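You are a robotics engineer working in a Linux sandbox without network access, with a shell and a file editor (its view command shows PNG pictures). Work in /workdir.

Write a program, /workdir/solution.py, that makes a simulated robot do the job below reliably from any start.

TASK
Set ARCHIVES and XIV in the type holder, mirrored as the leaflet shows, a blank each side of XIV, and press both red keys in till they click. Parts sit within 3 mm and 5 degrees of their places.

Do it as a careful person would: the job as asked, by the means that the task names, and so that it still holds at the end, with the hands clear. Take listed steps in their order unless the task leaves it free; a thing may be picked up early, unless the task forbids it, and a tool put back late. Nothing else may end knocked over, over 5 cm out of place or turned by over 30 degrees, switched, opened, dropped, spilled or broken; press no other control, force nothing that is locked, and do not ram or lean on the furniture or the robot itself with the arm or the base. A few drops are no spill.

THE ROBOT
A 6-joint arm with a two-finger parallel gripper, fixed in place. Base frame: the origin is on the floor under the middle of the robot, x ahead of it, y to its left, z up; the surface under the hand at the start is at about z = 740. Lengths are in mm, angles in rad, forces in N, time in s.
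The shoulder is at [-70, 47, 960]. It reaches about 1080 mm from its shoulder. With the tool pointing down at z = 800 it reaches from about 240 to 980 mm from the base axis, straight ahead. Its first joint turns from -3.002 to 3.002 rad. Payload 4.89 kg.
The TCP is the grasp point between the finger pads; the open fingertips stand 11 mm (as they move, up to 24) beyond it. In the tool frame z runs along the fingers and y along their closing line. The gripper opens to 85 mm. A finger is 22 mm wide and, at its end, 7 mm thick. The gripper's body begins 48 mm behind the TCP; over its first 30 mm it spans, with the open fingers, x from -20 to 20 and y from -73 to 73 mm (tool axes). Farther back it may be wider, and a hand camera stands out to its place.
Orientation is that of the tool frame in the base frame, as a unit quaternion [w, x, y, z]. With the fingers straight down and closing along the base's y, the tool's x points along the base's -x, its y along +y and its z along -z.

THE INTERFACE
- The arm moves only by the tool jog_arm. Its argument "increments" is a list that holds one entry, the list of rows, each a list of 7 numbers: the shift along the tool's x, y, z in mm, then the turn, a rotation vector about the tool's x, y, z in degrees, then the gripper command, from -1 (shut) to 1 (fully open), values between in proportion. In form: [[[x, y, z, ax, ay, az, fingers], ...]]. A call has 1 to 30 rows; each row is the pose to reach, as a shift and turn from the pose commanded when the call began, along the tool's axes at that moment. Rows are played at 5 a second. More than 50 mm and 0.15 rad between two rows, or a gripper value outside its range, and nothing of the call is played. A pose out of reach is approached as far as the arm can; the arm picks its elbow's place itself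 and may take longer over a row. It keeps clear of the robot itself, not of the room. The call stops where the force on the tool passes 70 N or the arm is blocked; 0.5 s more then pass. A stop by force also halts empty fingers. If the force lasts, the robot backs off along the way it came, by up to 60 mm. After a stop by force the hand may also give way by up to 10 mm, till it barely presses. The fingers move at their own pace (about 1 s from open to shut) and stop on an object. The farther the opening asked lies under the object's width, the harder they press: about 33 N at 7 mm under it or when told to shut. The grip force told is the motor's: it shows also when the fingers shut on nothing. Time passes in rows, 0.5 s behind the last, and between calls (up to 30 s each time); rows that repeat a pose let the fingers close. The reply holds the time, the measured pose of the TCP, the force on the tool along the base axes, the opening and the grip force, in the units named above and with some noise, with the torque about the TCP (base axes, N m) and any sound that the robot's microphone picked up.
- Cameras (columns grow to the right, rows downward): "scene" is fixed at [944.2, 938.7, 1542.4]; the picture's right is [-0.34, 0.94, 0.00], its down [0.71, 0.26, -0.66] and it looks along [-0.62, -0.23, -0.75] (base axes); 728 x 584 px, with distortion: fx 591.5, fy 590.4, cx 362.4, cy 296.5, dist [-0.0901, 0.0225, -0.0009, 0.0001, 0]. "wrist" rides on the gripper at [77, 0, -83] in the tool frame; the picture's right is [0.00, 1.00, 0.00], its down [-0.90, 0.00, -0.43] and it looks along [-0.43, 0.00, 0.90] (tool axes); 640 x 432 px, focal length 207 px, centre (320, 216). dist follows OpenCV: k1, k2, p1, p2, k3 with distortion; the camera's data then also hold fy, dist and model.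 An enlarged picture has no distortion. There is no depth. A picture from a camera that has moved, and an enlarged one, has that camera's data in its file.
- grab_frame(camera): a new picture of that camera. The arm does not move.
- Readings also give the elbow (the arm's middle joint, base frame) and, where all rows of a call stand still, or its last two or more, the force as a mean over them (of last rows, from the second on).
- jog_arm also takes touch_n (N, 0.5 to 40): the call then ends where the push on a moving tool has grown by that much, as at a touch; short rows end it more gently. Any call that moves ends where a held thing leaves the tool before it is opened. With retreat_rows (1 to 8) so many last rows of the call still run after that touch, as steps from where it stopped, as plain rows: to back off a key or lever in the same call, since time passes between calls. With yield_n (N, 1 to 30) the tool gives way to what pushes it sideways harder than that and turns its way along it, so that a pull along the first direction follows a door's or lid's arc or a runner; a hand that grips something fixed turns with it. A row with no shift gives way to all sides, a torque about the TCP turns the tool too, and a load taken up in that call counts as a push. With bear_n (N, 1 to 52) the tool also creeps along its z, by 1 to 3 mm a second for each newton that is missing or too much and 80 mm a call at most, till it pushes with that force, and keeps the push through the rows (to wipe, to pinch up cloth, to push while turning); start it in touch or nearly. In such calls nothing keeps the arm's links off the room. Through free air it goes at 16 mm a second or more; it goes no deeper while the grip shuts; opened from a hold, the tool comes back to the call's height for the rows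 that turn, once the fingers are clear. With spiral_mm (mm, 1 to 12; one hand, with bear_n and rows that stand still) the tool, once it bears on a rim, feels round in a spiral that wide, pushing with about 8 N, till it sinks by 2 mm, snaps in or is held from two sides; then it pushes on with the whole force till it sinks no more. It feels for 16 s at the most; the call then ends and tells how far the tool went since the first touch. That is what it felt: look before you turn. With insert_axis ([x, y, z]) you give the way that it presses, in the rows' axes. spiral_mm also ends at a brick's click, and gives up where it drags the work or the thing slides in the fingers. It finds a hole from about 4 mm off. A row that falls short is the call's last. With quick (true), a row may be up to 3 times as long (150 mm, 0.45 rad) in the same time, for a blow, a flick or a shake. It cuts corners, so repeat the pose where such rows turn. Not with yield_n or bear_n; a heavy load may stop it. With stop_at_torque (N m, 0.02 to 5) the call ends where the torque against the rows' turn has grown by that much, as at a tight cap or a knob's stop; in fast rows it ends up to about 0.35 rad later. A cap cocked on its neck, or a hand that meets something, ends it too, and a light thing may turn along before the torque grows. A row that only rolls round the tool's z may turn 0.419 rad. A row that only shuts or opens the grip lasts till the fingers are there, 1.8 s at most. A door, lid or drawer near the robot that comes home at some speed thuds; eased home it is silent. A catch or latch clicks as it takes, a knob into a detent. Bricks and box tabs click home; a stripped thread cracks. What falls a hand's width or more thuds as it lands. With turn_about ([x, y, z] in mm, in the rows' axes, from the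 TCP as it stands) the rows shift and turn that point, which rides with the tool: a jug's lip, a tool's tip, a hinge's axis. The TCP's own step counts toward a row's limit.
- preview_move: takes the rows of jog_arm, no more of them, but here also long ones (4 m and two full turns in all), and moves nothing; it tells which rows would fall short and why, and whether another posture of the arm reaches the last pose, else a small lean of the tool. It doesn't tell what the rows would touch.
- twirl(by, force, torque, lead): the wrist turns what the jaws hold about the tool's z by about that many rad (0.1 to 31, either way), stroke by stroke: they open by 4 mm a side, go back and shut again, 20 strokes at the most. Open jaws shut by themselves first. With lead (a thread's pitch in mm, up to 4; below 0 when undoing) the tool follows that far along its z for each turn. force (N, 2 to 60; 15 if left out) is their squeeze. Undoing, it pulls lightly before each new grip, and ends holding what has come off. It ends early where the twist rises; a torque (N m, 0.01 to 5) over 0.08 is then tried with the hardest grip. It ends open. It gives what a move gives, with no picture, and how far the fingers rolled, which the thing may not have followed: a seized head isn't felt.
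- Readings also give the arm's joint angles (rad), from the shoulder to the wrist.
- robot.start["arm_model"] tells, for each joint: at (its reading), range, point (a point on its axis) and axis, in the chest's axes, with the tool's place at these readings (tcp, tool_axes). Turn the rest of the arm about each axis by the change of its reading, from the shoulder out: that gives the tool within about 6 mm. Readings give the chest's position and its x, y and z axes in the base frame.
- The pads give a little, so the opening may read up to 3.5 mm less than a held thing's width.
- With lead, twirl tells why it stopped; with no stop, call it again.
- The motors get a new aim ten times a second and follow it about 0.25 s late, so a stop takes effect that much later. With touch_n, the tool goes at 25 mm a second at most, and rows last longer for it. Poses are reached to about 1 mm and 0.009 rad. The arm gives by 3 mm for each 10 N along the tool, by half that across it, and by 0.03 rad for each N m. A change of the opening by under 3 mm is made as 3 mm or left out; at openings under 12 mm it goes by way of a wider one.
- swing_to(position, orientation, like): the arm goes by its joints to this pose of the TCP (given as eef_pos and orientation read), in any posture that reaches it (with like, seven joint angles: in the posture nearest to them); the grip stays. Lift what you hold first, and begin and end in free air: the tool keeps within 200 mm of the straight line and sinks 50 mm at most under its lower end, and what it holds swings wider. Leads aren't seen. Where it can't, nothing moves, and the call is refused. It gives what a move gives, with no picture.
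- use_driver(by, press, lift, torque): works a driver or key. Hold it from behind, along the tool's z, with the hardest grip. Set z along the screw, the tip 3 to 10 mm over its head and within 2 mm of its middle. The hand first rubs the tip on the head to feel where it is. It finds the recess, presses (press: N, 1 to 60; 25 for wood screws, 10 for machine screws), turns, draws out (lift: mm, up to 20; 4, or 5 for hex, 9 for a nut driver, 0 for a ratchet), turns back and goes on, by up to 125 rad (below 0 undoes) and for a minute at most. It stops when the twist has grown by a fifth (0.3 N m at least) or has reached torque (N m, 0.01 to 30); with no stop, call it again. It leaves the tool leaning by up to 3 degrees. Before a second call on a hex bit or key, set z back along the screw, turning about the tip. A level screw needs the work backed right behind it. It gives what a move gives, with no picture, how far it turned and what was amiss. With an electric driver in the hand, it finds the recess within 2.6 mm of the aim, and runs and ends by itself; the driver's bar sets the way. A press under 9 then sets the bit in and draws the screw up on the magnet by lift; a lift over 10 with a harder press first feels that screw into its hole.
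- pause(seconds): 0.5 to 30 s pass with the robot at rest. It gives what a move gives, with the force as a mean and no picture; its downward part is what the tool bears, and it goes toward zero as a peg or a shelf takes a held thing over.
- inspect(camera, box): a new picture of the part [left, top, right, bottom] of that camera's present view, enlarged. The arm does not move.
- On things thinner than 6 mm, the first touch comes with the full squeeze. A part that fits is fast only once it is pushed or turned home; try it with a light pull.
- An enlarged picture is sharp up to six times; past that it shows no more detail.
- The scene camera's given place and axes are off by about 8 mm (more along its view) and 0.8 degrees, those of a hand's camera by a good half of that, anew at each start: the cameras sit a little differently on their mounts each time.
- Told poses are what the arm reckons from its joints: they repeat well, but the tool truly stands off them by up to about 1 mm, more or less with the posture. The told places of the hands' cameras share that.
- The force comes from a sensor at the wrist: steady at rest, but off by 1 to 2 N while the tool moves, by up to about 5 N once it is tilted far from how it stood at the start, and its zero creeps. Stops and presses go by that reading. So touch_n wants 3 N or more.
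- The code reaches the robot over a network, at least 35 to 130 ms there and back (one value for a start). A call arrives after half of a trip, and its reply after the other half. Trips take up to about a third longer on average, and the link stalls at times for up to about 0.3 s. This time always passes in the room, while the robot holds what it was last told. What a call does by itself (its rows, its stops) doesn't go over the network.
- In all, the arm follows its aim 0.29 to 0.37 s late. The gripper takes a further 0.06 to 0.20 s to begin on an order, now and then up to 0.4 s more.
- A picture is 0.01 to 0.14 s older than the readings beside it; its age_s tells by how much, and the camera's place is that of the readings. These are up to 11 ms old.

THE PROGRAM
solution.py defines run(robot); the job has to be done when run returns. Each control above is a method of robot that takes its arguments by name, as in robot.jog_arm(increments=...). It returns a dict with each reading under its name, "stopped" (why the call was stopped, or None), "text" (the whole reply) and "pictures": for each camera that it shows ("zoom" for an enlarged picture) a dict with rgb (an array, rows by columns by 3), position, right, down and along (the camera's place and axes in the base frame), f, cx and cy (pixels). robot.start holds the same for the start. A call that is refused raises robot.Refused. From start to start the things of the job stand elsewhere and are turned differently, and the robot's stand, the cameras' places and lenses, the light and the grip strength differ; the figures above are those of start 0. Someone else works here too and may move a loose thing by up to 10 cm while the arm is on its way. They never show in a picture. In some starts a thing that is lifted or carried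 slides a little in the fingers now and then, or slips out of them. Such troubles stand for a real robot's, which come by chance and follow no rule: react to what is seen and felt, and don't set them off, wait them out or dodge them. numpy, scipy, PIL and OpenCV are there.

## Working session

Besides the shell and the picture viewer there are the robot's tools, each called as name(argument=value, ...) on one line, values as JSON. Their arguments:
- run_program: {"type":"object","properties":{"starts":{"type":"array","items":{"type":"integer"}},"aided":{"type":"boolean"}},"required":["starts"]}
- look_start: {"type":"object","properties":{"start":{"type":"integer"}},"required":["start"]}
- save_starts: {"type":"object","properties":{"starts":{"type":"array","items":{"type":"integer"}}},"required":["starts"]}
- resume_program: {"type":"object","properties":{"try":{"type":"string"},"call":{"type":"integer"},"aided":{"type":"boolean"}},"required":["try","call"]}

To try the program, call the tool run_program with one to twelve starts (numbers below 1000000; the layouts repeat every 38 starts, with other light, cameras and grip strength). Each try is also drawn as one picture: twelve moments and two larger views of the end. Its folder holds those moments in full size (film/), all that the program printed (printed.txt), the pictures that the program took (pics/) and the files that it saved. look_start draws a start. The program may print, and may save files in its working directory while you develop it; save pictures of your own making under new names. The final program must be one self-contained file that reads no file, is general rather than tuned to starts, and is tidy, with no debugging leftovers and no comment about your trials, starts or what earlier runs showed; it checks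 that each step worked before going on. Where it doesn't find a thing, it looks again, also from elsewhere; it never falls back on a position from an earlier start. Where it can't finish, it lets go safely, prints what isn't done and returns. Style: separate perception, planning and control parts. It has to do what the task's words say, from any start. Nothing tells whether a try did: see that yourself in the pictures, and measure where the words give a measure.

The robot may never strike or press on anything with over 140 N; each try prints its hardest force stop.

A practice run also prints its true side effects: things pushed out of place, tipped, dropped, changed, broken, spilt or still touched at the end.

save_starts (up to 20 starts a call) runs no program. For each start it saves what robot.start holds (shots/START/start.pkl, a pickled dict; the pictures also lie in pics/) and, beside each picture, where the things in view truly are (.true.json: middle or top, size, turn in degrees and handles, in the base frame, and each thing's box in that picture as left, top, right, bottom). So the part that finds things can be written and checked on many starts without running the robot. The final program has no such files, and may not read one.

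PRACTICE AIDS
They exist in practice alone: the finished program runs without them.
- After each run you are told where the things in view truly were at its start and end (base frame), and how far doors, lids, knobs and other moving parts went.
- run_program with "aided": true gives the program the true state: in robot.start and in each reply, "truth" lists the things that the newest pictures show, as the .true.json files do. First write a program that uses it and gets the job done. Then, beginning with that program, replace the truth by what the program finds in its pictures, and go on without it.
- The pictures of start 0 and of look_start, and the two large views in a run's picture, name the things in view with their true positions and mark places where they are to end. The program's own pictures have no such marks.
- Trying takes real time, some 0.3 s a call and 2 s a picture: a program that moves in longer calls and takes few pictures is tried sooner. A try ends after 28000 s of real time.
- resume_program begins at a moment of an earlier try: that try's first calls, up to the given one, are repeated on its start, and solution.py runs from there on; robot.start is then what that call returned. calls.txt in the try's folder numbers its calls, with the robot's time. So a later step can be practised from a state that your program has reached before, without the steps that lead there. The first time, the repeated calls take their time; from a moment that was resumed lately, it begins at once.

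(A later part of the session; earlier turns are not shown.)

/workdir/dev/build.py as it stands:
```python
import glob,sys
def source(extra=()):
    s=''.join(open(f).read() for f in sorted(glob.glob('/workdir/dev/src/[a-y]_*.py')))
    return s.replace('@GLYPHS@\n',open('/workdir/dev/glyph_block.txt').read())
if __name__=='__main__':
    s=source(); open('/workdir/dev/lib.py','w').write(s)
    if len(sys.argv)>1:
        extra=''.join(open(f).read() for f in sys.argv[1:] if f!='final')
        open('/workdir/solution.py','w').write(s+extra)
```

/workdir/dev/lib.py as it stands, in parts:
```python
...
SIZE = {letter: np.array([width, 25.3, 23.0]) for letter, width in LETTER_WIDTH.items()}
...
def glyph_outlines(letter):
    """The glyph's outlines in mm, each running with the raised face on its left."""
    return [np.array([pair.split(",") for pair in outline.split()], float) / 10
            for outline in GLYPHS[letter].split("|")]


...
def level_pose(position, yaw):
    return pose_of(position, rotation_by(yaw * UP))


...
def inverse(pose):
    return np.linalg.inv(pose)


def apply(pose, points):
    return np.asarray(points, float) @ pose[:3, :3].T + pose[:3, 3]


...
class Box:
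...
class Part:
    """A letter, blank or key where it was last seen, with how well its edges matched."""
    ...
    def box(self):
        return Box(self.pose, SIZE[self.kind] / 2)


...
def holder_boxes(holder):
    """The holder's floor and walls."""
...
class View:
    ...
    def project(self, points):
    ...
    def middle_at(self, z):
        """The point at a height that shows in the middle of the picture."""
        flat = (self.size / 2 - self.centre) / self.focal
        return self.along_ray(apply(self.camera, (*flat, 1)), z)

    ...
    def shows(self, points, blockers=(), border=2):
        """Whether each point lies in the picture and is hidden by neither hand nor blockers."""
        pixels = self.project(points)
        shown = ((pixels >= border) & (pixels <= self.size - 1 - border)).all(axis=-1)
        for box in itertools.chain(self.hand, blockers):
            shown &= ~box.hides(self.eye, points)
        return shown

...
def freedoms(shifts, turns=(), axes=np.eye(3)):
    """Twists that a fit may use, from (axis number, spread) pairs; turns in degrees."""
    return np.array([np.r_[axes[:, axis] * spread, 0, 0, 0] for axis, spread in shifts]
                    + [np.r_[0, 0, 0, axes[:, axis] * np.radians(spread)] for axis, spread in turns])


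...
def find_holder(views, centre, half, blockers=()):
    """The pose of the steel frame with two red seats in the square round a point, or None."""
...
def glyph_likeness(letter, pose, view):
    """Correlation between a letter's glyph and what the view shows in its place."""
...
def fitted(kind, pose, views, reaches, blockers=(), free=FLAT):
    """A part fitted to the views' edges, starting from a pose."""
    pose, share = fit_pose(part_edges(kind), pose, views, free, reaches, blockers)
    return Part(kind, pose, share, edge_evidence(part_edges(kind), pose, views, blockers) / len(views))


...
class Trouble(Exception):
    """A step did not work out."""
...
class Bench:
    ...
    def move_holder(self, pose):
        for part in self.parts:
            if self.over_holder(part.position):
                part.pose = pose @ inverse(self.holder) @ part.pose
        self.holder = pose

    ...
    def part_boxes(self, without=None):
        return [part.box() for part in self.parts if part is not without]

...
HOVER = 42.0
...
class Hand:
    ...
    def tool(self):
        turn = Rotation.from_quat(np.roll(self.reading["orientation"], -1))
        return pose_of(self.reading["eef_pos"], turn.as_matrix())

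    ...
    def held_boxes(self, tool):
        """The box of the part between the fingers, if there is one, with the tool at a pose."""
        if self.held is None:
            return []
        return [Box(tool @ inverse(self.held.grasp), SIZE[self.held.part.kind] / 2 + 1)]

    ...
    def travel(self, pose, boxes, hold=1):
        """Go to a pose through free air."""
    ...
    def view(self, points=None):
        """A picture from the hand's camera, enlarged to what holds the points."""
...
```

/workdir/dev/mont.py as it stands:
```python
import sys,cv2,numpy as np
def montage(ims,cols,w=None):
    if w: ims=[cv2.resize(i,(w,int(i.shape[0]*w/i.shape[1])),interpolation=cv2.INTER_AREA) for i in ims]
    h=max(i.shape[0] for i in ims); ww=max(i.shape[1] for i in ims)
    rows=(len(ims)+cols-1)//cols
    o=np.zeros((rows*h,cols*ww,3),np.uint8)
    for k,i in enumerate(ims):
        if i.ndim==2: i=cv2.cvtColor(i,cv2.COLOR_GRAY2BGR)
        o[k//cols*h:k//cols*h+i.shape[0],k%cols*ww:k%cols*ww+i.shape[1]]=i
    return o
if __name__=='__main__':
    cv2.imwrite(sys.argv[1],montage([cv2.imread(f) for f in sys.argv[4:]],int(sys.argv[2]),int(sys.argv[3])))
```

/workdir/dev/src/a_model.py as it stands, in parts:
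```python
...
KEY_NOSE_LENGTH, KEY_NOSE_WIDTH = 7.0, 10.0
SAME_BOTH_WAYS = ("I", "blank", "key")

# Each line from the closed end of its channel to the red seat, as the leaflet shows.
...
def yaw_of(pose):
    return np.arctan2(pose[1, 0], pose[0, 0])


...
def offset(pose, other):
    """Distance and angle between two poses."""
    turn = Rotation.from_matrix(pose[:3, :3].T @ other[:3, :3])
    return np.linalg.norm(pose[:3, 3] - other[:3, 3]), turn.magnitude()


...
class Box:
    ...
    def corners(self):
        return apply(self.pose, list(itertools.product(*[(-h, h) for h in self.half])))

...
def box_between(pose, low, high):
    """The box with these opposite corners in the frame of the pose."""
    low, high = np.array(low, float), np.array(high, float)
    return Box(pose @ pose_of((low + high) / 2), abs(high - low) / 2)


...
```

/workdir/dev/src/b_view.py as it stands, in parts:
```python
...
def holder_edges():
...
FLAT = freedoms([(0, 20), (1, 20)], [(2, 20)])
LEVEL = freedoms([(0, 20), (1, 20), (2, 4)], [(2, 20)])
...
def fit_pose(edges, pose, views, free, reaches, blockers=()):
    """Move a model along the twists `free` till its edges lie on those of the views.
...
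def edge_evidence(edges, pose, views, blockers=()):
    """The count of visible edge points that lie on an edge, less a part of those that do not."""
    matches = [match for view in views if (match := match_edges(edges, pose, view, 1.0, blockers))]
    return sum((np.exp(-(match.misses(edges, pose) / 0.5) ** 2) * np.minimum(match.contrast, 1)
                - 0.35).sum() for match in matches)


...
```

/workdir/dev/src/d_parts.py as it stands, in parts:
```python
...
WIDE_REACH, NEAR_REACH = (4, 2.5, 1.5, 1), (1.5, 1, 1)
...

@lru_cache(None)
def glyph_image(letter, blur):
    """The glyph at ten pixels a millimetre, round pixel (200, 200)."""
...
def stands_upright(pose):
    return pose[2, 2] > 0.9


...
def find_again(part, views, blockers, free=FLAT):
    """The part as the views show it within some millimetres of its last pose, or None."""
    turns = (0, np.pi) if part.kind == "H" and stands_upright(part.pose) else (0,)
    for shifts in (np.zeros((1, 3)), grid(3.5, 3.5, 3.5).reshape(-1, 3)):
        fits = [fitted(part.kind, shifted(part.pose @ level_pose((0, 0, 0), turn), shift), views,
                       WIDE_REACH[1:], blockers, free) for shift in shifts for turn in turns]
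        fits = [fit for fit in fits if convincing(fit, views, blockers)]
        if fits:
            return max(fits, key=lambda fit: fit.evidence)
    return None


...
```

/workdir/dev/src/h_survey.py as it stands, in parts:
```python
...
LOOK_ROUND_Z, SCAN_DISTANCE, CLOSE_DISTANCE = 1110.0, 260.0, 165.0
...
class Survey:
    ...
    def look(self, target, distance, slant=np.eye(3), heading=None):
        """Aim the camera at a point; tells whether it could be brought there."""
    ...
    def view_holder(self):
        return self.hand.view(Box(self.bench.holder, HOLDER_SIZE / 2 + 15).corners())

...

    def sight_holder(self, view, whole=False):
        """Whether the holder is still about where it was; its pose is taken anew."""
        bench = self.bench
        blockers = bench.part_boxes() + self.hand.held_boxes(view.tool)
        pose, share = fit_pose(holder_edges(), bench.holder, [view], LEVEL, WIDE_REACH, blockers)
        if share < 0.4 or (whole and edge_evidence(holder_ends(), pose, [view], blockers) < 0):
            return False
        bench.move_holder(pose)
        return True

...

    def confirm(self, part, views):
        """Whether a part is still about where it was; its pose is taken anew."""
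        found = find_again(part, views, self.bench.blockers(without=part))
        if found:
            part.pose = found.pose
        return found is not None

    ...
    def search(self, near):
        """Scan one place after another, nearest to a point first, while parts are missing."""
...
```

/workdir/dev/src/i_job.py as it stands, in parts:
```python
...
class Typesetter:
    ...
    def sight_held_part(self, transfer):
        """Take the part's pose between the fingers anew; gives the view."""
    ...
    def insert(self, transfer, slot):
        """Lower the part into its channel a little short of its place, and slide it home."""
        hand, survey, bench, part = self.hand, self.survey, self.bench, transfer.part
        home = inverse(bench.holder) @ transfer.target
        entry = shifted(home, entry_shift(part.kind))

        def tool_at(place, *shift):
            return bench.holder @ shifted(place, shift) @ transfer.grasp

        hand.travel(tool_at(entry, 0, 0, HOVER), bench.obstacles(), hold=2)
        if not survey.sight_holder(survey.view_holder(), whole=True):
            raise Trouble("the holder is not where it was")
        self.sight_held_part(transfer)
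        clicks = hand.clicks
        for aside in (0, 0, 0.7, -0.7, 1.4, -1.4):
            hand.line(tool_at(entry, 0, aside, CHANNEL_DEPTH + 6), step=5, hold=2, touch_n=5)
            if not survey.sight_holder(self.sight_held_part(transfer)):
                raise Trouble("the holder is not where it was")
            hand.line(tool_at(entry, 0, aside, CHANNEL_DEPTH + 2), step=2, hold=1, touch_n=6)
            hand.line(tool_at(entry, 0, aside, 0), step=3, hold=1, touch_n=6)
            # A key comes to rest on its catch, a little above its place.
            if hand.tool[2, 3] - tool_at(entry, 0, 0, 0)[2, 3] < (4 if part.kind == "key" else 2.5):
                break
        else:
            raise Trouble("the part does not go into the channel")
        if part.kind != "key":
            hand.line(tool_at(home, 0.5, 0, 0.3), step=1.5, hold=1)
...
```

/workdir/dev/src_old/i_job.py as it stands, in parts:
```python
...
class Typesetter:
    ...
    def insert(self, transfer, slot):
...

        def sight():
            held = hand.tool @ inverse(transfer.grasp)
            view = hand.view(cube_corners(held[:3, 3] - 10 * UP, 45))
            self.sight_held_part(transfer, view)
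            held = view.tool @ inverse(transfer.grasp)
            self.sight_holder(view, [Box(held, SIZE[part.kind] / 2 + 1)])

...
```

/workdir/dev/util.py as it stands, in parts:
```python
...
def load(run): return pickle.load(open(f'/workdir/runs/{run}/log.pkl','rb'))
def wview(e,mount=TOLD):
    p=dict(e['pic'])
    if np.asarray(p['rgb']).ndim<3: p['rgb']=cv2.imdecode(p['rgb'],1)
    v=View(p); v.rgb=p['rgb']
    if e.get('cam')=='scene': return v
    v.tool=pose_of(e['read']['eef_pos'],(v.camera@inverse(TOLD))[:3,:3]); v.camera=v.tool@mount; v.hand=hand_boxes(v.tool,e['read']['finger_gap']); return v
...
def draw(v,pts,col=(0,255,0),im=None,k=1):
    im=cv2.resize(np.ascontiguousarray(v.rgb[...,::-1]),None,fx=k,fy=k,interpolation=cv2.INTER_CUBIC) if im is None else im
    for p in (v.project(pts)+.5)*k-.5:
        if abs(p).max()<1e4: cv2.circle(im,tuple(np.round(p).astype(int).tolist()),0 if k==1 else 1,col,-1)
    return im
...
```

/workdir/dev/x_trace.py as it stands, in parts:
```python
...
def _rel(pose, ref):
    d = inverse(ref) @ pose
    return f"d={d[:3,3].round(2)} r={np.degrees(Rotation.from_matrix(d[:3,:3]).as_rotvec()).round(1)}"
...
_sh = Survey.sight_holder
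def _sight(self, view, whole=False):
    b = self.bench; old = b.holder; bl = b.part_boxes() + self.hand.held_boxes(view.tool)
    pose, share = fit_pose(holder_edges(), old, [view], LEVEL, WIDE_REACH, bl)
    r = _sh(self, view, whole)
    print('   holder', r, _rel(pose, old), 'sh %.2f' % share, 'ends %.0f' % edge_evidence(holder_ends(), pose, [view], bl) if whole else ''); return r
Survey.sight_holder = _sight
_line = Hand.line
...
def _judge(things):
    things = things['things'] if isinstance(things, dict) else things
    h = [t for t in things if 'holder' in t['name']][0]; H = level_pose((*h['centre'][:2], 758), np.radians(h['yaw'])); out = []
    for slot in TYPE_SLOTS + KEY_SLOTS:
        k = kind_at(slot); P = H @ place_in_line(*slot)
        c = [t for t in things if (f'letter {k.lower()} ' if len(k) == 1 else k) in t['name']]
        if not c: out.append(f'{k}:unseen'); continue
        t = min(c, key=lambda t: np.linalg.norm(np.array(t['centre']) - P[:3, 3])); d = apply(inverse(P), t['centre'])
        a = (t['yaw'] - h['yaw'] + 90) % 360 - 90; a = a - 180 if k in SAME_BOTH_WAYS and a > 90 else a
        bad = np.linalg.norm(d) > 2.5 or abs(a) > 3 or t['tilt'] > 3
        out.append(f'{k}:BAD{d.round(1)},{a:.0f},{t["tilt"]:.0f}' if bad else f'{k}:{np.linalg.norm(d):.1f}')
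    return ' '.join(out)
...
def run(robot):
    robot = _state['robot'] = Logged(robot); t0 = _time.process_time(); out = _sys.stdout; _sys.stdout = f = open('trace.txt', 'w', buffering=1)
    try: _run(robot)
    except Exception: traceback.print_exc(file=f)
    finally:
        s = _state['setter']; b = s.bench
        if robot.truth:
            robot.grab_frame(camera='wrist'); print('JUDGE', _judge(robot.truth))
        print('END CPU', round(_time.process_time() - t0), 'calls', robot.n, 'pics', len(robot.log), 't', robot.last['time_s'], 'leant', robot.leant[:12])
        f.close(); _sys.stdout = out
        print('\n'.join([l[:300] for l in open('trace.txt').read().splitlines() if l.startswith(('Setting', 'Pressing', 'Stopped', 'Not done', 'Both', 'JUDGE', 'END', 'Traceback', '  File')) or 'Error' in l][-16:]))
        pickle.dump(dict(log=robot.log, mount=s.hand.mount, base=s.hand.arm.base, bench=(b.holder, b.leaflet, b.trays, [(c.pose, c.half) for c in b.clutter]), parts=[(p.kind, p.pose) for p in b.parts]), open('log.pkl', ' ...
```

```bash
cd /workdir/dev && python3 - <<'E'
def sub(path, old, new, count=1):
    s=open(path).read(); assert old in s, (path, old); open(path,'w').write(s.replace(old,new,count))
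def cut(path, a, b, new=''):
    s=open(path).read(); i=s.index(a); j=s.index(b,i); open(path,'w').write(s[:i]+new+s[j:])
cut('src/b_view.py','@lru_cache(None)\ndef holder_ends','@lru_cache(None)\ndef tray_edges')
sub('src/d_parts.py','''    turns = (0, np.pi) if part.kind == "H" and stands_upright(part.pose) else (0,)
''','''    turns = (0, np.pi) if part.kind in NEARLY_SAME_BOTH_WAYS and stands_upright(part.pose) else (0,)
''')
sub('src/a_model.py','''SAME_BOTH_WAYS = ("I", "blank", "key")
''','''SAME_BOTH_WAYS, NEARLY_SAME_BOTH_WAYS = ("I", "blank", "key"), ("H", "S", "X")
''')
H='src/h_survey.py'
cut(H,'    def sight_holder(','    def confirm(','''    def sight_holder(self, view):
        """Whether the holder is still where it was; its pose is taken anew."""
        bench = self.bench
        blockers = bench.part_boxes() + self.hand.held_boxes(view.tool)
        pose, share = fit_pose(holder_edges(), bench.holder, [view], LEVEL, WIDE_REACH, blockers)
        if share < 0.4 or offset(pose, bench.holder)[0] > 4:
            return False
        bench.move_holder(pose)
        return True

    def find_holder_again(self):
        """Look for the holder from above, in and round its last place."""
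        hand, bench, edges = self.hand, self.bench, holder_edges()
        for heading in yaw_of(hand.tool) + np.array([0, 2.1, -2.1]):
            if not self.look(bench.holder[:3, 3], SCAN_DISTANCE, heading=heading):
                continue
            views = [hand.view(box_between(bench.holder, (-200, -160, 0), (200, 160, 0)).corners())]
            held = hand.held_boxes(hand.tool)
            guesses = [bench.holder, find_holder(views, bench.holder[:3, 3], 260, held)]
            fits = [fit_pose(edges, guess, views, FLAT, (6, *WIDE_REACH), held)[0] for guess in guesses
                    if guess is not None and offset(guess, bench.holder)[1] < np.pi / 2]
            bench.move_holder(max(fits, key=lambda fit: edge_evidence(edges, fit, views, held)))
            if self.sight_holder(self.view_holder()):
                return
        raise Trouble("the holder is not to be seen")

''')
J='src/i_job.py'
sub(J,'''        if not survey.sight_holder(survey.view_holder(), whole=True):
            raise Trouble("the holder is not where it was")
        self.sight_held_part(transfer)
        clicks''','''        sight()
        clicks''')
sub(J,'''            if not survey.sight_holder(self.sight_held_part(transfer)):
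                raise Trouble("the holder is not where it was")
''','''            sight()
''')
sub(J,'''        hand.travel(tool_at(entry, 0, 0, HOVER)''','''        def sight():
            if not survey.sight_holder(self.sight_held_part(transfer)):
                raise Trouble("the holder is not where it was")

        hand.travel(tool_at(entry, 0, 0, HOVER)''')
sub(J,'survey.sight_holder(survey.view_holder(), whole=True)','survey.sight_holder(survey.view_holder())')
cut('x_trace.py','def _sight(','Survey.sight_holder = _sight','''def _sight(self, view):
    b = self.bench; old = b.holder; bl = b.part_boxes() + self.hand.held_boxes(view.tool)
    pose, share = fit_pose(holder_edges(), old, [view], LEVEL, WIDE_REACH, bl)
    r = _sh(self, view)
    print('   holder', r, _rel(pose, old), 'sh %.2f' % share); return r
''')
sub('x_trace.py',"else f'{k}:{np.linalg.norm(d):.1f}')","else f'{k}:{d[0]:.1f}')")
sub('x_trace.py',"""        print('\\n'.join([l[:300] for l in open('trace.txt').read().splitlines() if l.startswith(('Setting', 'Pressing', 'Stopped', 'Not done', 'Both', 'JUDGE', 'END', 'Traceback', '  File')) or 'Error' in l][-16:]))""",
"""        print('\\n'.join(f'{n}x ' * (n > 1) + l for l, n in Counter(l[:300] for l in open('trace.txt').read().splitlines() if l.startswith(('Setting', 'Pressing', 'Stopped', 'Not done', 'Both', 'JUDGE', 'END', 'Traceback', '  File')) or 'Error' in l).items()))""")
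E
python3 build.py x_trace.py && cd .. && python3 -c "import solution"
```

```text
(no output)
```

run_program(starts=[2,3,5,6,7,8], aided=true)

```text
start 2: the program ran to its end; ended at 655 s after 386 calls; force stops 0; side effects: none; picture: runs/018_start2/film.png
truly, at the start (base frame, mm): type holder middle [825.0, 405.0, 749.0], turned -126.0 degrees; letter a type middle [880.0, 74.0, 757.0], turned 135.0 degrees; letter r type middle [892.0, 195.0, 757.0], turned 20.0 degrees; letter c type middle [842.0, 179.0, 757.0], turned 121.0 degrees; letter h type middle [919.0, 113.0, 757.0], turned 135.0 degrees; letter i type middle [893.0, 144.0, 757.0], turned -132.0 degrees; letter v type middle [505.0, 463.0, 757.0], turned 154.0 degrees; letter e type middle [801.0, 159.0, 757.0], turned 121.0 degrees; letter s type middle [851.0, 271.0, 757.0], turned 34.0 degrees; blank spacer middle [580.0, 527.0, 755.0], turned 135.0 degrees; letter x type middle [454.0, 585.0, 757.0], turned -87.0 degrees; letter i type middle [759.0, 221.0, 752.0], turned -45.0 degrees; letter v type middle [447.0, 504.0, 757.0], turned 135.0 degrees; blank spacer middle [514.0, 551.0, 755.0], turned 33.0 degrees; red locking key middle [530.0, 499.0, 759.0], turned 135.0 degrees; red locking key middle [590.0, 483.0, 753.0], turned -29.0 degrees
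truly, at the end (base frame, mm): type holder middle [825.0, 405.0, 749.0], turned -126.0 degrees; letter a type middle [798.0, 328.0, 760.0], turned -127.0 degrees; letter r type middle [812.0, 347.0, 760.0], turned -126.0 degrees; letter c type middle [825.0, 365.0, 760.0], turned -127.0 degrees; letter h type middle [839.0, 383.0, 760.0], turned -127.0 degrees; letter i type middle [801.0, 414.0, 760.0], turned -126.0 degrees; letter v type middle [860.0, 412.0, 760.0], turned -127.0 degrees; letter e type middle [873.0, 429.0, 760.0], turned -127.0 degrees; letter s type middle [884.0, 444.0, 760.0], turned -127.0 degrees; blank spacer middle [768.0, 368.0, 758.0], turned -126.0 degrees; letter x type middle [790.0, 399.0, 760.0], turned -126.0 degrees; letter i type middle [850.0, 398.0, 760.0], turned -127.0 degrees; letter v type middle [811.0, 428.0, 760.0], turned -126.0 degrees; blank spacer middle [834.0, 458.0, 758.0], turned -126.0 degrees; red locking key middle [893.0, 457.0, 762.0], turned -127.0 degrees; red locking key middle [854.0, 486.0, 762.0], turned 54.0 degrees
Setting the blank: the holder is not where it was.
Both lines are set and locked.
JUDGE A:0.3 R:0.4 C:0.2 H:-0.2 I:-0.2 V:0.2 E:0.4 S:0.1 blank:0.2 X:0.1 I:-0.7 V:-0.2 blank:-0.3 key:-0.1 key:-0.7
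END CPU 58 calls 386 pics 115 t 655.1 leant []

start 3: the program ran to its end; ended at 660 s after 410 calls; force stops 0; side effects: none; picture: runs/018_start3/film.png
truly, at the start (base frame, mm): type holder middle [289.0, 762.0, 749.0], turned 73.0 degrees; letter a type middle [620.0, 675.0, 757.0], turned 180.0 degrees; letter r type middle [570.0, 784.0, 757.0], turned -11.0 degrees; letter c type middle [555.0, 675.0, 757.0], turned 180.0 degrees; letter h type middle [645.0, 737.0, 757.0], turned -63.0 degrees; letter i type middle [574.0, 714.0, 757.0], turned 16.0 degrees; letter v type middle [128.0, 733.0, 757.0], turned 0.0 degrees; letter e type middle [533.0, 732.0, 757.0], turned -172.0 degrees; letter s type middle [468.0, 764.0, 757.0], turned -112.0 degrees; blank spacer middle [85.0, 785.0, 755.0], turned 180.0 degrees; letter x type middle [-46.0, 675.0, 757.0], turned 180.0 degrees; letter i type middle [516.0, 680.0, 757.0], turned 116.0 degrees; letter v type middle [-22.0, 779.0, 757.0], turned 152.0 degrees; blank spacer middle [26.0, 793.0, 755.0], turned 90.0 degrees; red locking key middle [126.0, 772.0, 753.0], turned -103.0 degrees; red locking key middle [-15.0, 714.0, 753.0], turned 12.0 degrees
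truly, at the end (base frame, mm): type holder middle [289.0, 762.0, 749.0], turned 73.0 degrees; letter a type middle [290.0, 844.0, 760.0], turned 72.0 degrees; letter r type middle [283.0, 821.0, 760.0], turned 72.0 degrees; letter c type middle [276.0, 801.0, 760.0], turned 72.0 degrees; letter h type middle [269.0, 779.0, 760.0], turned 72.0 degrees; letter i type middle [315.0, 762.0, 760.0], turned 72.0 degrees; letter v type middle [310.0, 745.0, 760.0], turned 72.0 degrees; letter e type middle [252.0, 724.0, 760.0], turned 73.0 degrees; letter s type middle [246.0, 707.0, 760.0], turned 73.0 degrees; blank spacer middle [299.0, 709.0, 758.0], turned -108.0 degrees; letter x type middle [320.0, 779.0, 760.0], turned 72.0 degrees; letter i type middle [264.0, 761.0, 760.0], turned -107.0 degrees; letter v type middle [258.0, 744.0, 760.0], turned 73.0 degrees; blank spacer middle [332.0, 816.0, 758.0], turned 73.0 degrees; red locking key middle [288.0, 677.0, 762.0], turned 72.0 degrees; red locking key middle [241.0, 691.0, 762.0], turned 73.0 degrees
Setting the S: the part is not where it was.
Both lines are set and locked.
JUDGE A:0.9 R:0.5 C:1.3 H:0.6 I:0.5 V:0.1 E:0.9 S:1.1 blank:1.0 X:-0.0 I:0.1 V:0.1 blank:0.2 key:0.0 key:0.3
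END CPU 74 calls 410 pics 127 t 659.9 leant []

start 5: the program ran to its end; ended at 638 s after 391 calls; force stops 0; side effects: none; picture: runs/018_start5/film.png
truly, at the start (base frame, mm): type holder middle [408.0, 766.0, 749.0], turned -133.0 degrees; letter a type middle [693.0, 573.0, 757.0], turned 9.0 degrees; letter r type middle [655.0, 685.0, 757.0], turned 180.0 degrees; letter c type middle [655.0, 575.0, 757.0], turned 180.0 degrees; letter h type middle [748.0, 596.0, 757.0], turned -62.0 degrees; letter i type middle [701.0, 624.0, 757.0], turned -77.0 degrees; letter v type middle [146.0, 580.0, 757.0], turned -100.0 degrees; letter e type middle [746.0, 646.0, 757.0], turned -175.0 degrees; letter s type middle [590.0, 685.0, 757.0], turned 180.0 degrees; blank spacer middle [185.0, 685.0, 755.0], turned 180.0 degrees; letter x type middle [39.0, 613.0, 757.0], turned 93.0 degrees; letter i type middle [590.0, 630.0, 757.0], turned 180.0 degrees; letter v type middle [207.0, 643.0, 757.0], turned 108.0 degrees; blank spacer middle [85.0, 685.0, 755.0], turned 180.0 degrees; red locking key middle [143.0, 639.0, 753.0], turned 20.0 degrees; red locking key middle [88.0, 644.0, 753.0], turned 22.0 degrees
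truly, at the end (base frame, mm): type holder middle [408.0, 766.0, 749.0], turned -133.0 degrees; letter a type middle [372.0, 692.0, 760.0], turned -133.0 degrees; letter r type middle [388.0, 709.0, 760.0], turned -133.0 degrees; letter c type middle [403.0, 725.0, 760.0], turned -133.0 degrees; letter h type middle [418.0, 741.0, 760.0], turned -133.0 degrees; letter i type middle [384.0, 776.0, 760.0], turned -133.0 degrees; letter v type middle [396.0, 789.0, 760.0], turned -133.0 degrees; letter e type middle [457.0, 784.0, 760.0], turned -133.0 degrees; letter s type middle [470.0, 797.0, 760.0], turned -133.0 degrees; blank spacer middle [346.0, 736.0, 758.0], turned 47.0 degrees; letter x type middle [372.0, 763.0, 760.0], turned -133.0 degrees; letter i type middle [431.0, 755.0, 760.0], turned 47.0 degrees; letter v type middle [443.0, 768.0, 760.0], turned -133.0 degrees; blank spacer middle [422.0, 817.0, 758.0], turned 47.0 degrees; red locking key middle [446.0, 843.0, 762.0], turned -133.0 degrees; red locking key middle [481.0, 809.0, 762.0], turned -133.0 degrees
Both lines are set and locked.
JUDGE A:0.8 R:1.2 C:1.2 H:1.7 I:1.2 V:1.1 E:1.5 S:1.3 blank:1.0 X:1.4 I:1.5 V:1.5 blank:1.1 key:0.7 key:-0.4
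END CPU 74 calls 391 pics 111 t 637.6 leant []

start 6: the program ran to its end; ended at 725 s after 396 calls; force stops 0; side effects: none; picture: runs/018_start6/film.png
truly, at the start (base frame, mm): type holder middle [306.0, 783.0, 749.0], turned 104.0 degrees; letter a type middle [625.0, 617.0, 757.0], turned -141.0 degrees; letter r type middle [605.0, 735.0, 757.0], turned 180.0 degrees; letter c type middle [623.0, 662.0, 757.0], turned -72.0 degrees; letter h type middle [698.0, 684.0, 757.0], turned 165.0 degrees; letter i type middle [572.0, 677.0, 757.0], turned 44.0 degrees; letter v type middle [106.0, 624.0, 757.0], turned -180.0 degrees; letter e type middle [526.0, 612.0, 757.0], turned 172.0 degrees; letter s type middle [540.0, 735.0, 757.0], turned 180.0 degrees; blank spacer middle [129.0, 734.0, 755.0], turned -180.0 degrees; letter x type middle [-2.0, 623.0, 757.0], turned -180.0 degrees; letter i type middle [525.0, 685.0, 757.0], turned -84.0 degrees; letter v type middle [-1.0, 673.0, 757.0], turned -19.0 degrees; blank spacer middle [29.0, 733.0, 755.0], turned -180.0 degrees; red locking key middle [103.0, 694.0, 753.0], turned 54.0 degrees; red locking key middle [44.0, 623.0, 753.0], turned -157.0 degrees
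truly, at the end (base frame, mm): type holder middle [306.0, 783.0, 749.0], turned 104.0 degrees; letter a type middle [263.0, 853.0, 760.0], turned 104.0 degrees; letter r type middle [269.0, 830.0, 760.0], turned 104.0 degrees; letter c type middle [274.0, 809.0, 760.0], turned 104.0 degrees; letter h type middle [280.0, 787.0, 760.0], turned 104.0 degrees; letter i type middle [328.0, 796.0, 760.0], turned -76.0 degrees; letter v type middle [332.0, 779.0, 760.0], turned 104.0 degrees; letter e type middle [293.0, 731.0, 760.0], turned 104.0 degrees; letter s type middle [298.0, 714.0, 760.0], turned 104.0 degrees; blank spacer middle [341.0, 743.0, 758.0], turned -76.0 degrees; letter x type middle [323.0, 814.0, 760.0], turned 104.0 degrees; letter i type middle [284.0, 769.0, 760.0], turned -76.0 degrees; letter v type middle [289.0, 752.0, 760.0], turned 104.0 degrees; blank spacer middle [314.0, 851.0, 758.0], turned -76.0 degrees; red locking key middle [350.0, 709.0, 762.0], turned 104.0 degrees; red locking key middle [302.0, 697.0, 762.0], turned 104.0 degrees
Both lines are set and locked.
JUDGE A:0.5 R:0.4 C:0.8 H:0.4 I:0.5 V:0.4 E:0.7 S:1.3 blank:0.8 X:0.6 I:-0.2 V:0.0 blank:0.6 key:-0.5 key:-0.6
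END CPU 74 calls 396 pics 111 t 724.5 leant []

start 7: the program ran to its end; ended at 610 s after 367 calls; force stops 0; side effects: none; picture: runs/018_start7/film.png
truly, at the start (base frame, mm): type holder middle [419.0, 687.0, 749.0], turned -82.0 degrees; letter a type middle [720.0, 575.0, 757.0], turned 180.0 degrees; letter r type middle [655.0, 685.0, 757.0], turned 180.0 degrees; letter c type middle [655.0, 575.0, 757.0], turned 180.0 degrees; letter h type middle [720.0, 630.0, 757.0], turned 180.0 degrees; letter i type middle [655.0, 630.0, 757.0], turned 180.0 degrees; letter v type middle [40.0, 573.0, 757.0], turned 162.0 degrees; letter e type middle [612.0, 588.0, 757.0], turned -46.0 degrees; letter s type middle [590.0, 685.0, 757.0], turned 180.0 degrees; blank spacer middle [223.0, 686.0, 755.0], turned -99.0 degrees; letter x type middle [66.0, 613.0, 757.0], turned 91.0 degrees; letter i type middle [572.0, 568.0, 757.0], turned 27.0 degrees; letter v type middle [108.0, 575.0, 757.0], turned 180.0 degrees; blank spacer middle [85.0, 685.0, 755.0], turned 180.0 degrees; red locking key middle [106.0, 616.0, 753.0], turned 65.0 degrees; red locking key middle [152.0, 675.0, 753.0], turned -53.0 degrees
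truly, at the end (base frame, mm): type holder middle [419.0, 687.0, 749.0], turned -82.0 degrees; letter a type middle [453.0, 613.0, 760.0], turned -82.0 degrees; letter r type middle [451.0, 637.0, 760.0], turned -83.0 degrees; letter c type middle [447.0, 658.0, 760.0], turned -83.0 degrees; letter h type middle [444.0, 680.0, 760.0], turned -83.0 degrees; letter i type middle [442.0, 699.0, 760.0], turned 97.0 degrees; letter v type middle [439.0, 716.0, 760.0], turned -83.0 degrees; letter e type middle [436.0, 737.0, 760.0], turned -83.0 degrees; letter s type middle [434.0, 755.0, 760.0], turned -83.0 degrees; blank spacer middle [403.0, 621.0, 758.0], turned 98.0 degrees; letter x type middle [398.0, 658.0, 760.0], turned -83.0 degrees; letter i type middle [395.0, 676.0, 760.0], turned -83.0 degrees; letter v type middle [393.0, 693.0, 760.0], turned -83.0 degrees; blank spacer middle [388.0, 731.0, 758.0], turned 97.0 degrees; red locking key middle [383.0, 765.0, 762.0], turned -82.0 degrees; red locking key middle [432.0, 772.0, 762.0], turned -83.0 degrees
Both lines are set and locked.
JUDGE A:0.2 R:-0.2 C:0.4 H:0.6 I:0.1 V:0.5 E:0.9 S:1.0 blank:-0.1 X:0.4 I:0.0 V:0.6 blank:0.0 key:-0.4 key:-0.4
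END CPU 67 calls 367 pics 104 t 610.1 leant []

start 8: the program ran to its end; ended at 643 s after 401 calls; force stops 0; side effects: none; picture: runs/018_start8/film.png
truly, at the start (base frame, mm): type holder middle [294.0, 786.0, 749.0], turned -17.0 degrees; letter a type middle [620.0, 675.0, 757.0], turned 180.0 degrees; letter r type middle [509.0, 794.0, 757.0], turned -97.0 degrees; letter c type middle [555.0, 675.0, 757.0], turned 180.0 degrees; letter h type middle [594.0, 733.0, 757.0], turned 97.0 degrees; letter i type middle [527.0, 746.0, 757.0], turned -137.0 degrees; letter v type middle [62.0, 675.0, 757.0], turned 180.0 degrees; letter e type middle [490.0, 675.0, 757.0], turned 180.0 degrees; letter s type middle [459.0, 768.0, 757.0], turned -11.0 degrees; blank spacer middle [119.0, 786.0, 755.0], turned -76.0 degrees; letter x type middle [-39.0, 716.0, 757.0], turned 91.0 degrees; letter i type middle [490.0, 730.0, 757.0], turned 180.0 degrees; letter v type middle [8.0, 675.0, 757.0], turned 180.0 degrees; blank spacer middle [-15.0, 785.0, 755.0], turned 180.0 degrees; red locking key middle [44.0, 751.0, 753.0], turned -119.0 degrees; red locking key middle [0.0, 730.0, 759.0], turned 180.0 degrees
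truly, at the end (base frame, mm): type holder middle [294.0, 786.0, 749.0], turned -17.0 degrees; letter a type middle [376.0, 787.0, 760.0], turned -17.0 degrees; letter r type middle [353.0, 794.0, 760.0], turned -17.0 degrees; letter c type middle [333.0, 800.0, 760.0], turned -17.0 degrees; letter h type middle [311.0, 806.0, 760.0], turned -17.0 degrees; letter i type middle [295.0, 760.0, 760.0], turned 163.0 degrees; letter v type middle [278.0, 765.0, 760.0], turned -16.0 degrees; letter e type middle [256.0, 823.0, 760.0], turned -17.0 degrees; letter s type middle [238.0, 828.0, 760.0], turned -17.0 degrees; blank spacer middle [242.0, 776.0, 758.0], turned 163.0 degrees; letter x type middle [312.0, 755.0, 760.0], turned -17.0 degrees; letter i type middle [293.0, 812.0, 760.0], turned 163.0 degrees; letter v type middle [276.0, 817.0, 760.0], turned -17.0 degrees; blank spacer middle [348.0, 744.0, 758.0], turned 163.0 degrees; red locking key middle [208.0, 786.0, 762.0], turned -16.0 degrees; red locking key middle [222.0, 833.0, 762.0], turned -17.0 degrees
Both lines are set and locked.
JUDGE A:0.3 R:-0.1 C:1.0 H:0.6 I:0.2 V:0.1 E:0.9 S:0.5 blank:0.7 X:0.9 I:1.0 V:1.0 blank:1.1 key:-0.6 key:-0.4
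END CPU 64 calls 401 pics 113 t 643.1 leant []
```

```bash
cd /workdir; cp solution.py dev/sol_018.py; grep -B14 -A32 "^!! insert" runs/018_start2/trace.txt | grep -v "err(tool)" | cut -c1-170; echo ------; grep -B5 -A22 "^!! approach" runs/018_start3/trace.txt | grep -v "err(tool)" | cut -c1-170; grep -h "^   holder" runs/018*/trace.txt | awk '{print $NF}' | sort -n | head -20 | tr '\n' ' '
```

```text
      #196 t=344 rows=1  pos=[514.4, 551.0, 781.9] F=[0.4, -1.2, -0.3] gap=25.2  
      #197 t=346 rows=3  pos=[514.1, 551.1, 823.8] F=[0.6, -0.7, -1.0] gap=25.2  
insert(T[blank@[514.1 550.9 754.8] yaw 32.1 up [0. 0. 1.] sh 0.83 ev 69 w25.3 lean 0>0 to [768. 369. 757.] final True sq True c1.5], (1,0))
      #198 t=351 rows=24  pos=[769.5, 371.2, 827.4] F=[1.1, -0.6, -1.0] gap=25.2  
      #199 pic 60
   find_in_hand -> d=[ 0.35 -0.42 -0.52] r=[-0.   0.2 -0.1] sh 0.89
   holder True d=[0.   0.6  0.57] r=[ 0.  0. -0.] sh 1.00
      #200 t=354 rows=8 {'touch_n': 5} pos=[770.8, 371.9, 800.9] F=[0.9, -1.1, -0.2] gap=25.2  
      #201 pic 61
   find_in_hand -> d=[ 0.03  0.01 -0.08] r=[-0.  -0.1 -0.1] sh 0.93
   holder False d=[ 4.17 -0.19 -0.42] r=[0. 0. 0.] sh 1.00
!! insert: the holder is not where it was
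!! advance: the holder is not where it was
Setting the blank: the holder is not where it was.
recover()
      #202 t=355 rows=1  pos=[770.8, 371.9, 801.0] F=[1.1, -1.2, -0.3] gap=25.2  
      #203 t=356 rows=5  pos=[770.9, 371.5, 842.9] F=[0.7, -0.3, -0.9] gap=25.2  
find_holder_again()
      #204 t=358 rows=5  pos=[793.1, 349.5, 925.4] F=[0.7, -0.7, -1.6] gap=25.2  
      #205 pic 62
      #206 pic 63
   holder True d=[-0.02  0.07 -0.1 ] r=[0. 0. 0.] sh 0.96
put_away()
put_down(T[blank@[794.7 353.  897.9] yaw -120.1 up [-0.14  0.    0.99] sh 0.83 ev 69 w25.3 lean 8>0 to [616. 330. 750.] final False sq False c0.0])
      #207 t=364 rows=19  pos=[615.4, 330.0, 819.1] F=[1.3, -0.7, -0.7] gap=25.2  
      #208 t=365 rows=1  pos=[615.9, 331.2, 807.0] F=[0.4, -0.9, -0.6] gap=25.2  
      #209 t=367 rows=11 {'touch_n': 4} pos=[616.3, 331.1, 776.6] F=[0.3, -0.2, 1.1] gap=25.2 stopped in row 10: the force on the tool changed by as much as was ask stopp
      #210 t=368 rows=3 {'touch_n': 4} pos=[616.2, 331.0, 776.6] F=[0.1, -0.9, 1.0] gap=25.2 stopped in row 3: the force on the tool changed by as much as was aske stoppe
      #211 t=369 rows=1  pos=[616.1, 331.0, 776.6] F=[0.3, -0.9, 0.4] gap=32.4  
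      #212 t=371 rows=4  pos=[616.1, 331.1, 818.5] F=[0.8, -1.1, -0.4] gap=32.4  
scan([616.3 330.6 749.8])
      #213 t=373 rows=7  pos=[672.0, 298.2, 926.8] F=[-0.1, -0.6, -0.7] gap=32.4  
      #214 t=375 rows=1  pos=[672.0, 298.2, 926.8] F=[0.1, -0.7, -0.7] gap=85.2  
      #215 pic 64
      #216 pic 65
      #217 pic 66
      #218 pic 67
   find_again -> key d=[ 0.   -0.49 -0.33] r=[ 0.4  0.  -0. ] sh 0.92
   scan -> X T V key key blank O I blank missing []
------
approach(T[S@[468.7 763.9 756.5] yaw -111.6 up [0. 0. 1.] sh 0.92 ev 69 w25.3 lean 0>0 to [247. 706. 759.] final True sq True c2.2])
      #184 t=308 rows=22  pos=[445.0, 767.7, 823.1] F=[-0.5, -0.8, -0.1] gap=32.3  
      #185 t=310 rows=5  pos=[470.5, 769.3, 822.9] F=[-0.6, -0.9, 0.0] gap=32.3  
      #186 pic 57
   find_again -> S None
!! approach: the part is not where it was
!! advance: the part is not where it was
Setting the S: the part is not where it was.
recover()
find_holder_again()
      #187 t=312 rows=8  pos=[290.3, 696.2, 924.6] F=[-0.1, -1.2, -1.2] gap=32.3  
      #188 t=314 rows=1  pos=[290.4, 696.2, 924.6] F=[-0.3, -1.2, -1.1] gap=85.3  
      #189 pic 58
      #190 pic 59
   holder True d=[ 0.07  0.   -0.33] r=[0. 0. 0.] sh 0.83
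scan([470.5 769.3 822.9])
      #191 t=317 rows=7  pos=[471.0, 704.4, 927.8] F=[-0.9, -1.4, -0.9] gap=85.3  
      #192 pic 60
      #193 pic 61
      #194 pic 62
      #195 pic 63
   find_again -> O d=[-0.19 -0.47  0.  ] r=[ 0.   0.  -0.8] sh 0.79
   find_again -> I d=[0.28 0.68 0.  ] r=[0.  0.  1.5] sh 0.75
   scan -> O I V X T key key blank blank S missing []
search([470.5 769.3 822.9])
advance((0,7))
approach(T[S@[476.1 694.3 756.5] yaw -117.0 up [0. 0. 1.] sh 0.80 ev 52 w25.3 lean 0>0 to [246. 706. 759.] final True sq True c2.2])
      #196 t=320 rows=6  pos=[478.2, 699.3, 822.8] F=[-0.6, -0.9, 0.1] gap=31.9  
0.61 0.61 0.62 0.62 0.68 0.69 0.70 0.70 0.71 0.71 0.72 0.72 0.73 0.73 0.73 0.74 0.74 0.75 0.75 0.75 
```

```bash
cd /workdir/dev && grep -h "^   holder" ../runs/018*/trace.txt ../runs/017*/trace.txt | sed 's/.*d=\[ *\([-0-9.]*\) .*/\1/' | sort -n | awk '{a[NR]=$1} END{print NR; for(i=1;i<=8;i++)printf "%s ",a[i]; print ""; for(i=NR-8;i<=NR;i++)printf "%s ",a[i]; print ""}'; cat > t_h.py <<'E'
from util import *
D=load('018_start2'); L=D['log']; ims=[]
for k in (60,61):
    e=L[k]; v=wview(e,D['mount']); parts=[Part(*p) for p in e['parts']]
    bl=[p.box() for p in parts]+[Box(v.tool@inverse(e['held'][1]),SIZE[e['held'][0]]/2+1)]
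    pose,sh=fit_pose(holder_edges(),e['holder'],[v],LEVEL,WIDE_REACH,bl)
    P=apply(pose,holder_edges().points); im=draw(v,P[v.shows(P,bl)],k=1)
    for p in v.project(P[v.shows(P,bl)]): cv2.circle(im,tuple(int(x) for x in p),2,(0,255,0),-1)
    ims.append(im)
cv2.imwrite('m.png',montage(ims,2))
E
python3 t_h.py
```

```text
418
-2.05 -1.36 -1.23 -1.22 -1.19 -1.17 -1.16 -1.08 
1.03 1.19 1.23 1.34 1.39 1.54 1.64 3.45 4.17 
```

View /workdir/dev/m.png

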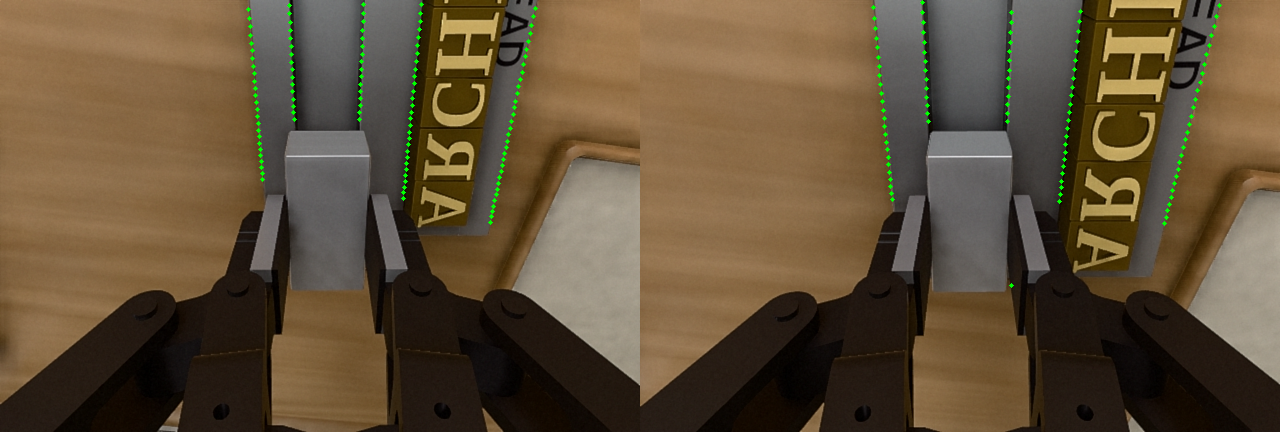

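```bash
cd /workdir/dev && python3 - <<'E'
def sub(path, old, new, count=1):
    s=open(path).read(); assert old in s, (path, old); open(path,'w').write(s.replace(old,new,count))
sub('src/h_survey.py','''        pose, share = fit_pose(holder_edges(), bench.holder, [view], LEVEL, WIDE_REACH, blockers)
''','''        # A close view may show hardly any edge across the channels, so that shift is held stiff.
        free = freedoms([(0, 0.25), (1, 20), (2, 4)], [(2, 20)], bench.holder[:3, :3])
        pose, share = fit_pose(holder_edges(), bench.holder, [view], free, WIDE_REACH, blockers)
''')
sub('x_trace.py',"print('   holder', r, _rel(pose, old)","print('   holder', r, _rel(b.holder if r else pose, old)")
E
cat > t_stats.py <<'E'
import sys,re,glob,numpy as np
for run in sorted(sum([glob.glob(f'/workdir/runs/{a}*') for a in sys.argv[1:]],[])):
    T=open(run+'/trace.txt').read().splitlines(); big=[]; sh=[]; ag=[]; F=[]; ex=0; retry=0; n=0; idn=[]; snap=[]
    for i,l in enumerate(T):
        m=re.search(r'find_in_hand -> d=\[(.*?)\] r=\[(.*?)\] sh (\S+)',l)
        if m:
            d,r=[np.array(x.split(),float) for x in m.groups()[:2]]; sh.append(float(m[3]))
            if abs(d).max()>1.3 or abs(r).max()>2: big.append((i,d.tolist(),r.tolist()))
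        m=re.search(r'find_again -> (\S+) d=.* sh (\S+)',l)
        if m: ag.append((float(m[2]),m[1]))
        m=re.search(r'identify -> \((\w+)@.* sh (\S+) ev (\S+),(\S+)\)',l)
        if m: idn.append(f'{m[1]}{m[2]}')
        m=re.search(r'F=\[(.*?)\]',l)
        if m:
            f=np.array(m[1].split(','),float); F.append(np.linalg.norm(f))
            if 'heard' in l: snap.append(f"{l.split('heard:')[1].strip()}@{f[2]:.0f}")
        if l.startswith('insert'): n=0
        if "'touch_n': 5" in l: n+=1; retry+=n>1
    print(run[14:],'inhand min',min(sh),'again',sorted(ag)[:3],'None',sum('None' in l and 'find_again' in l for l in T),'Fmax %.0f'%max(F),snap,'retries',retry,'ident',' '.join(idn),'slides',big)
E
python3 t_stats.py 017 018; cat > t_H.py <<'E'
from util import *
import glob
for run in sorted(sum([glob.glob(f'/workdir/runs/{a}*') for a in sys.argv[1:]],[])):
    D=load(run[14:]); L=D['log']; out=[]
    for k,e in enumerate(L):
        if e['tag'] not in ('approach','insert','find_holder_again') or e['held'] or e['pic']['f']<400: continue
        parts=[Part(*p) for p in e['parts']]; P=[p for p in parts if p.kind=='H']; t=[t for t in e['truth'] or [] if 'letter h' in t['name']]
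        if not P or not t: continue
        P=P[0]; v=wview(e,D['mount'])
        if not v.shows(P.box().corners()[1::2]).all(): continue
        if e['tag']!='find_holder_again' and np.linalg.norm(v.middle_at(757)-P.position)>20: continue
        pose=P.pose if np.cos(yaw_of(P.pose)-np.radians(t[0]['yaw']))>0 else P.pose@level_pose((0,0,0),np.pi)
        bl=[p.box() for p in parts if p is not P]+holder_boxes(e['holder'])[1:]
        f,g=(fitted('H',pose@level_pose((0,0,0),a),[v],WIDE_REACH[1:],bl) for a in (0,np.pi))
        out.append('%s %.1f/%.3f'%(e['tag'][0],f.evidence-g.evidence,glyph_likeness('H',f.pose,v)-glyph_likeness('H',g.pose,v)))
    print(run[14:],'; '.join(out))
E
python3 build.py; python3 t_H.py 017 018; python3 -c "
from util import *
print(glyph_outlines('H')); print(glyph_outlines('I'))" | tr '\n' ' ' | tr -s ' '
```

```text
017_start0 inhand min 0.68 again [(0.53, 'O'), (0.53, 'O'), (0.56, 'O')] None 14 Fmax 12 ['snap@12'] retries 0 ident key0.76 key0.95 blank0.96 blank0.82 slides []
017_start22 inhand min 0.82 again [(0.57, 'key'), (0.63, 'blank'), (0.71, 'blank')] None 0 Fmax 12 ['snap@12', 'snap@12'] retries 1 ident key0.83 key0.91 blank0.92 blank0.91 slides []
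018_start2 inhand min 0.78 again [(0.55, 'key'), (0.65, 'blank'), (0.73, 'key')] None 0 Fmax 14 ['snap@14', 'snap@14'] retries 0 ident key0.91 key0.95 blank0.83 blank0.88 slides []
018_start3 inhand min 0.76 again [(0.62, 'key'), (0.73, 'key'), (0.75, 'I')] None 9 Fmax 13 ['snap@12', 'snap@11'] retries 0 ident key0.80 key0.87 blank0.76 blank0.87 slides [(79, [0.23, -0.95, -1.59], [1.3, -0.0, 0.0])]
018_start5 inhand min 0.71 again [(0.66, 'S'), (0.74, 'I'), (0.79, 'I')] None 0 Fmax 14 ['snap@14', 'snap@14'] retries 0 ident key0.93 key0.86 blank0.93 blank0.86 slides []
018_start6 inhand min 0.72 again [(0.61, 'key'), (0.69, 'key'), (0.7, 'blank')] None 0 Fmax 11 ['snap@10', 'snap@10'] retries 0 ident key0.93 key0.99 blank0.91 blank0.91 slides []
018_start7 inhand min 0.64 again [(0.55, 'blank'), (0.58, 'blank'), (0.76, 'V')] None 0 Fmax 15 ['snap@15', 'snap@11'] retries 0 ident key0.76 key0.94 blank0.79 blank0.81 slides []
018_start8 inhand min 0.7 again [(0.65, 'key'), (0.66, 'key'), (0.67, 'blank')] None 1 Fmax 10 ['snap@9', 'snap@9'] retries 0 ident key0.90 key0.96 blank0.86 blank0.88 blank0.91 slides []
017_start0 a 4.4/0.013; a 4.2/0.012; i 4.0/0.011; i 2.8/0.008; f 4.7/0.015; f 4.3/0.015; f 4.0/0.017; f 3.6/0.016; f 4.2/0.016; f 4.1/0.016; f 4.4/0.016; f 5.0/0.016; f 3.4/0.015; f 4.6/0.015; f 5.0/0.016; f 3.8/0.016; f 4.8/0.014; f 4.6/0.016; f 4.5/0.017; f 4.4/0.017; f 6.2/0.017; f 5.0/0.017
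017_start22 a 5.6/0.017; a 5.3/0.019; i 5.2/0.016; i 3.9/0.011; f 5.3/0.016; f 5.0/0.015; f 5.2/0.016; f 4.9/0.015
018_start2 a 5.8/0.016; i 4.1/0.009; i 5.0/0.013; f 5.4/0.014; f 5.2/0.020; f 6.3/0.019; f 5.1/0.014; f 5.5/0.019; f 6.6/0.018
018_start3 a 1.4/0.010; a 5.7/0.018; i 4.0/0.010; i 4.1/0.010; f 5.4/0.018; f 5.4/0.019; f 5.9/0.017; f 5.6/0.019; f 5.0/0.016; f 7.3/0.015; f 5.2/0.018; f 5.7/0.019; f 5.5/0.018; f 4.7/0.019; f 5.0/0.017; f 7.8/0.015
018_start5 a 5.0/0.018; a 5.1/0.014; i 4.1/0.015; f 5.5/0.015; f 5.7/0.015; f 5.9/0.015; f 5.8/0.015
018_start6 a 5.9/0.020; a 5.9/0.018; i 5.7/0.014; i 5.3/0.014; f 6.5/0.018; f 6.2/0.018; f 6.1/0.019; f 6.4/0.019
018_start7 a 5.9/0.017; i 5.3/0.013; i 5.2/0.014; f 4.9/0.014; f 5.8/0.018; f 5.7/0.018; f 5.1/0.015; f 5.8/0.018; f 5.7/0.018
018_start8 a 5.7/0.017; i 5.6/0.013; f 5.7/0.017; f 5.5/0.015; f 5.6/0.016; f 5.6/0.019
[array([[ -1.5, -9.6], [ -1.5, -8.5], [ -3.9, -8. ], [ -3.9, -0.7], [ -3.8, -0.5], [ 1.6, -0.5], [ 3.9, -0.6], [ 3.9, -8. ], [ 3.6, -8.2], [ 1.5, -8.5], [ 1.5, -9.6], [ 10.8, -9.6], [ 10.7, -8.5], [ 8.6, -8.2], [ 8.4, -8. ], [ 8.4, 7.8], [ 8.7, 8.2], [ 10.8, 8.5], [ 10.9, 9.4], [ 10.7, 9.6], [ 1.5, 9.5], [ 1.5, 8.5], [ 3.9, 8. ], [ 3.9, 1.2], [ 3.7, 1. ], [ -3.7, 1. ], [ -3.9, 1.2], [ -3.9, 8. ], [ -1.5, 8.5], [ -1.4, 9.5], [-10.8, 9.5], [-10.8, 8.5], [ -8.4, 8. ], [ -8.4, -8. ], [ -8.6, -8.2], [-10.8, -8.5], [-10.9, -9.5]])] [array([[ 2.9, -9.6], [ 4.7, -9.4], [ 4.6, -8.5], [ 2.2, -8. ], [ 2.2, 8. ], [ 4.6, 8.5], [ 4.7, 9.4], [ 4.5, 9.6], [-4.6, 9.4], [-4.6, 8.5], [-2.3, 8.1], [-2.2, 7.1], [-2.2, -8. ], [-2.4, -8.2], [-4.5, -8.4], [-4.7, -8.6], [-4.6, -9.5]])] 
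```

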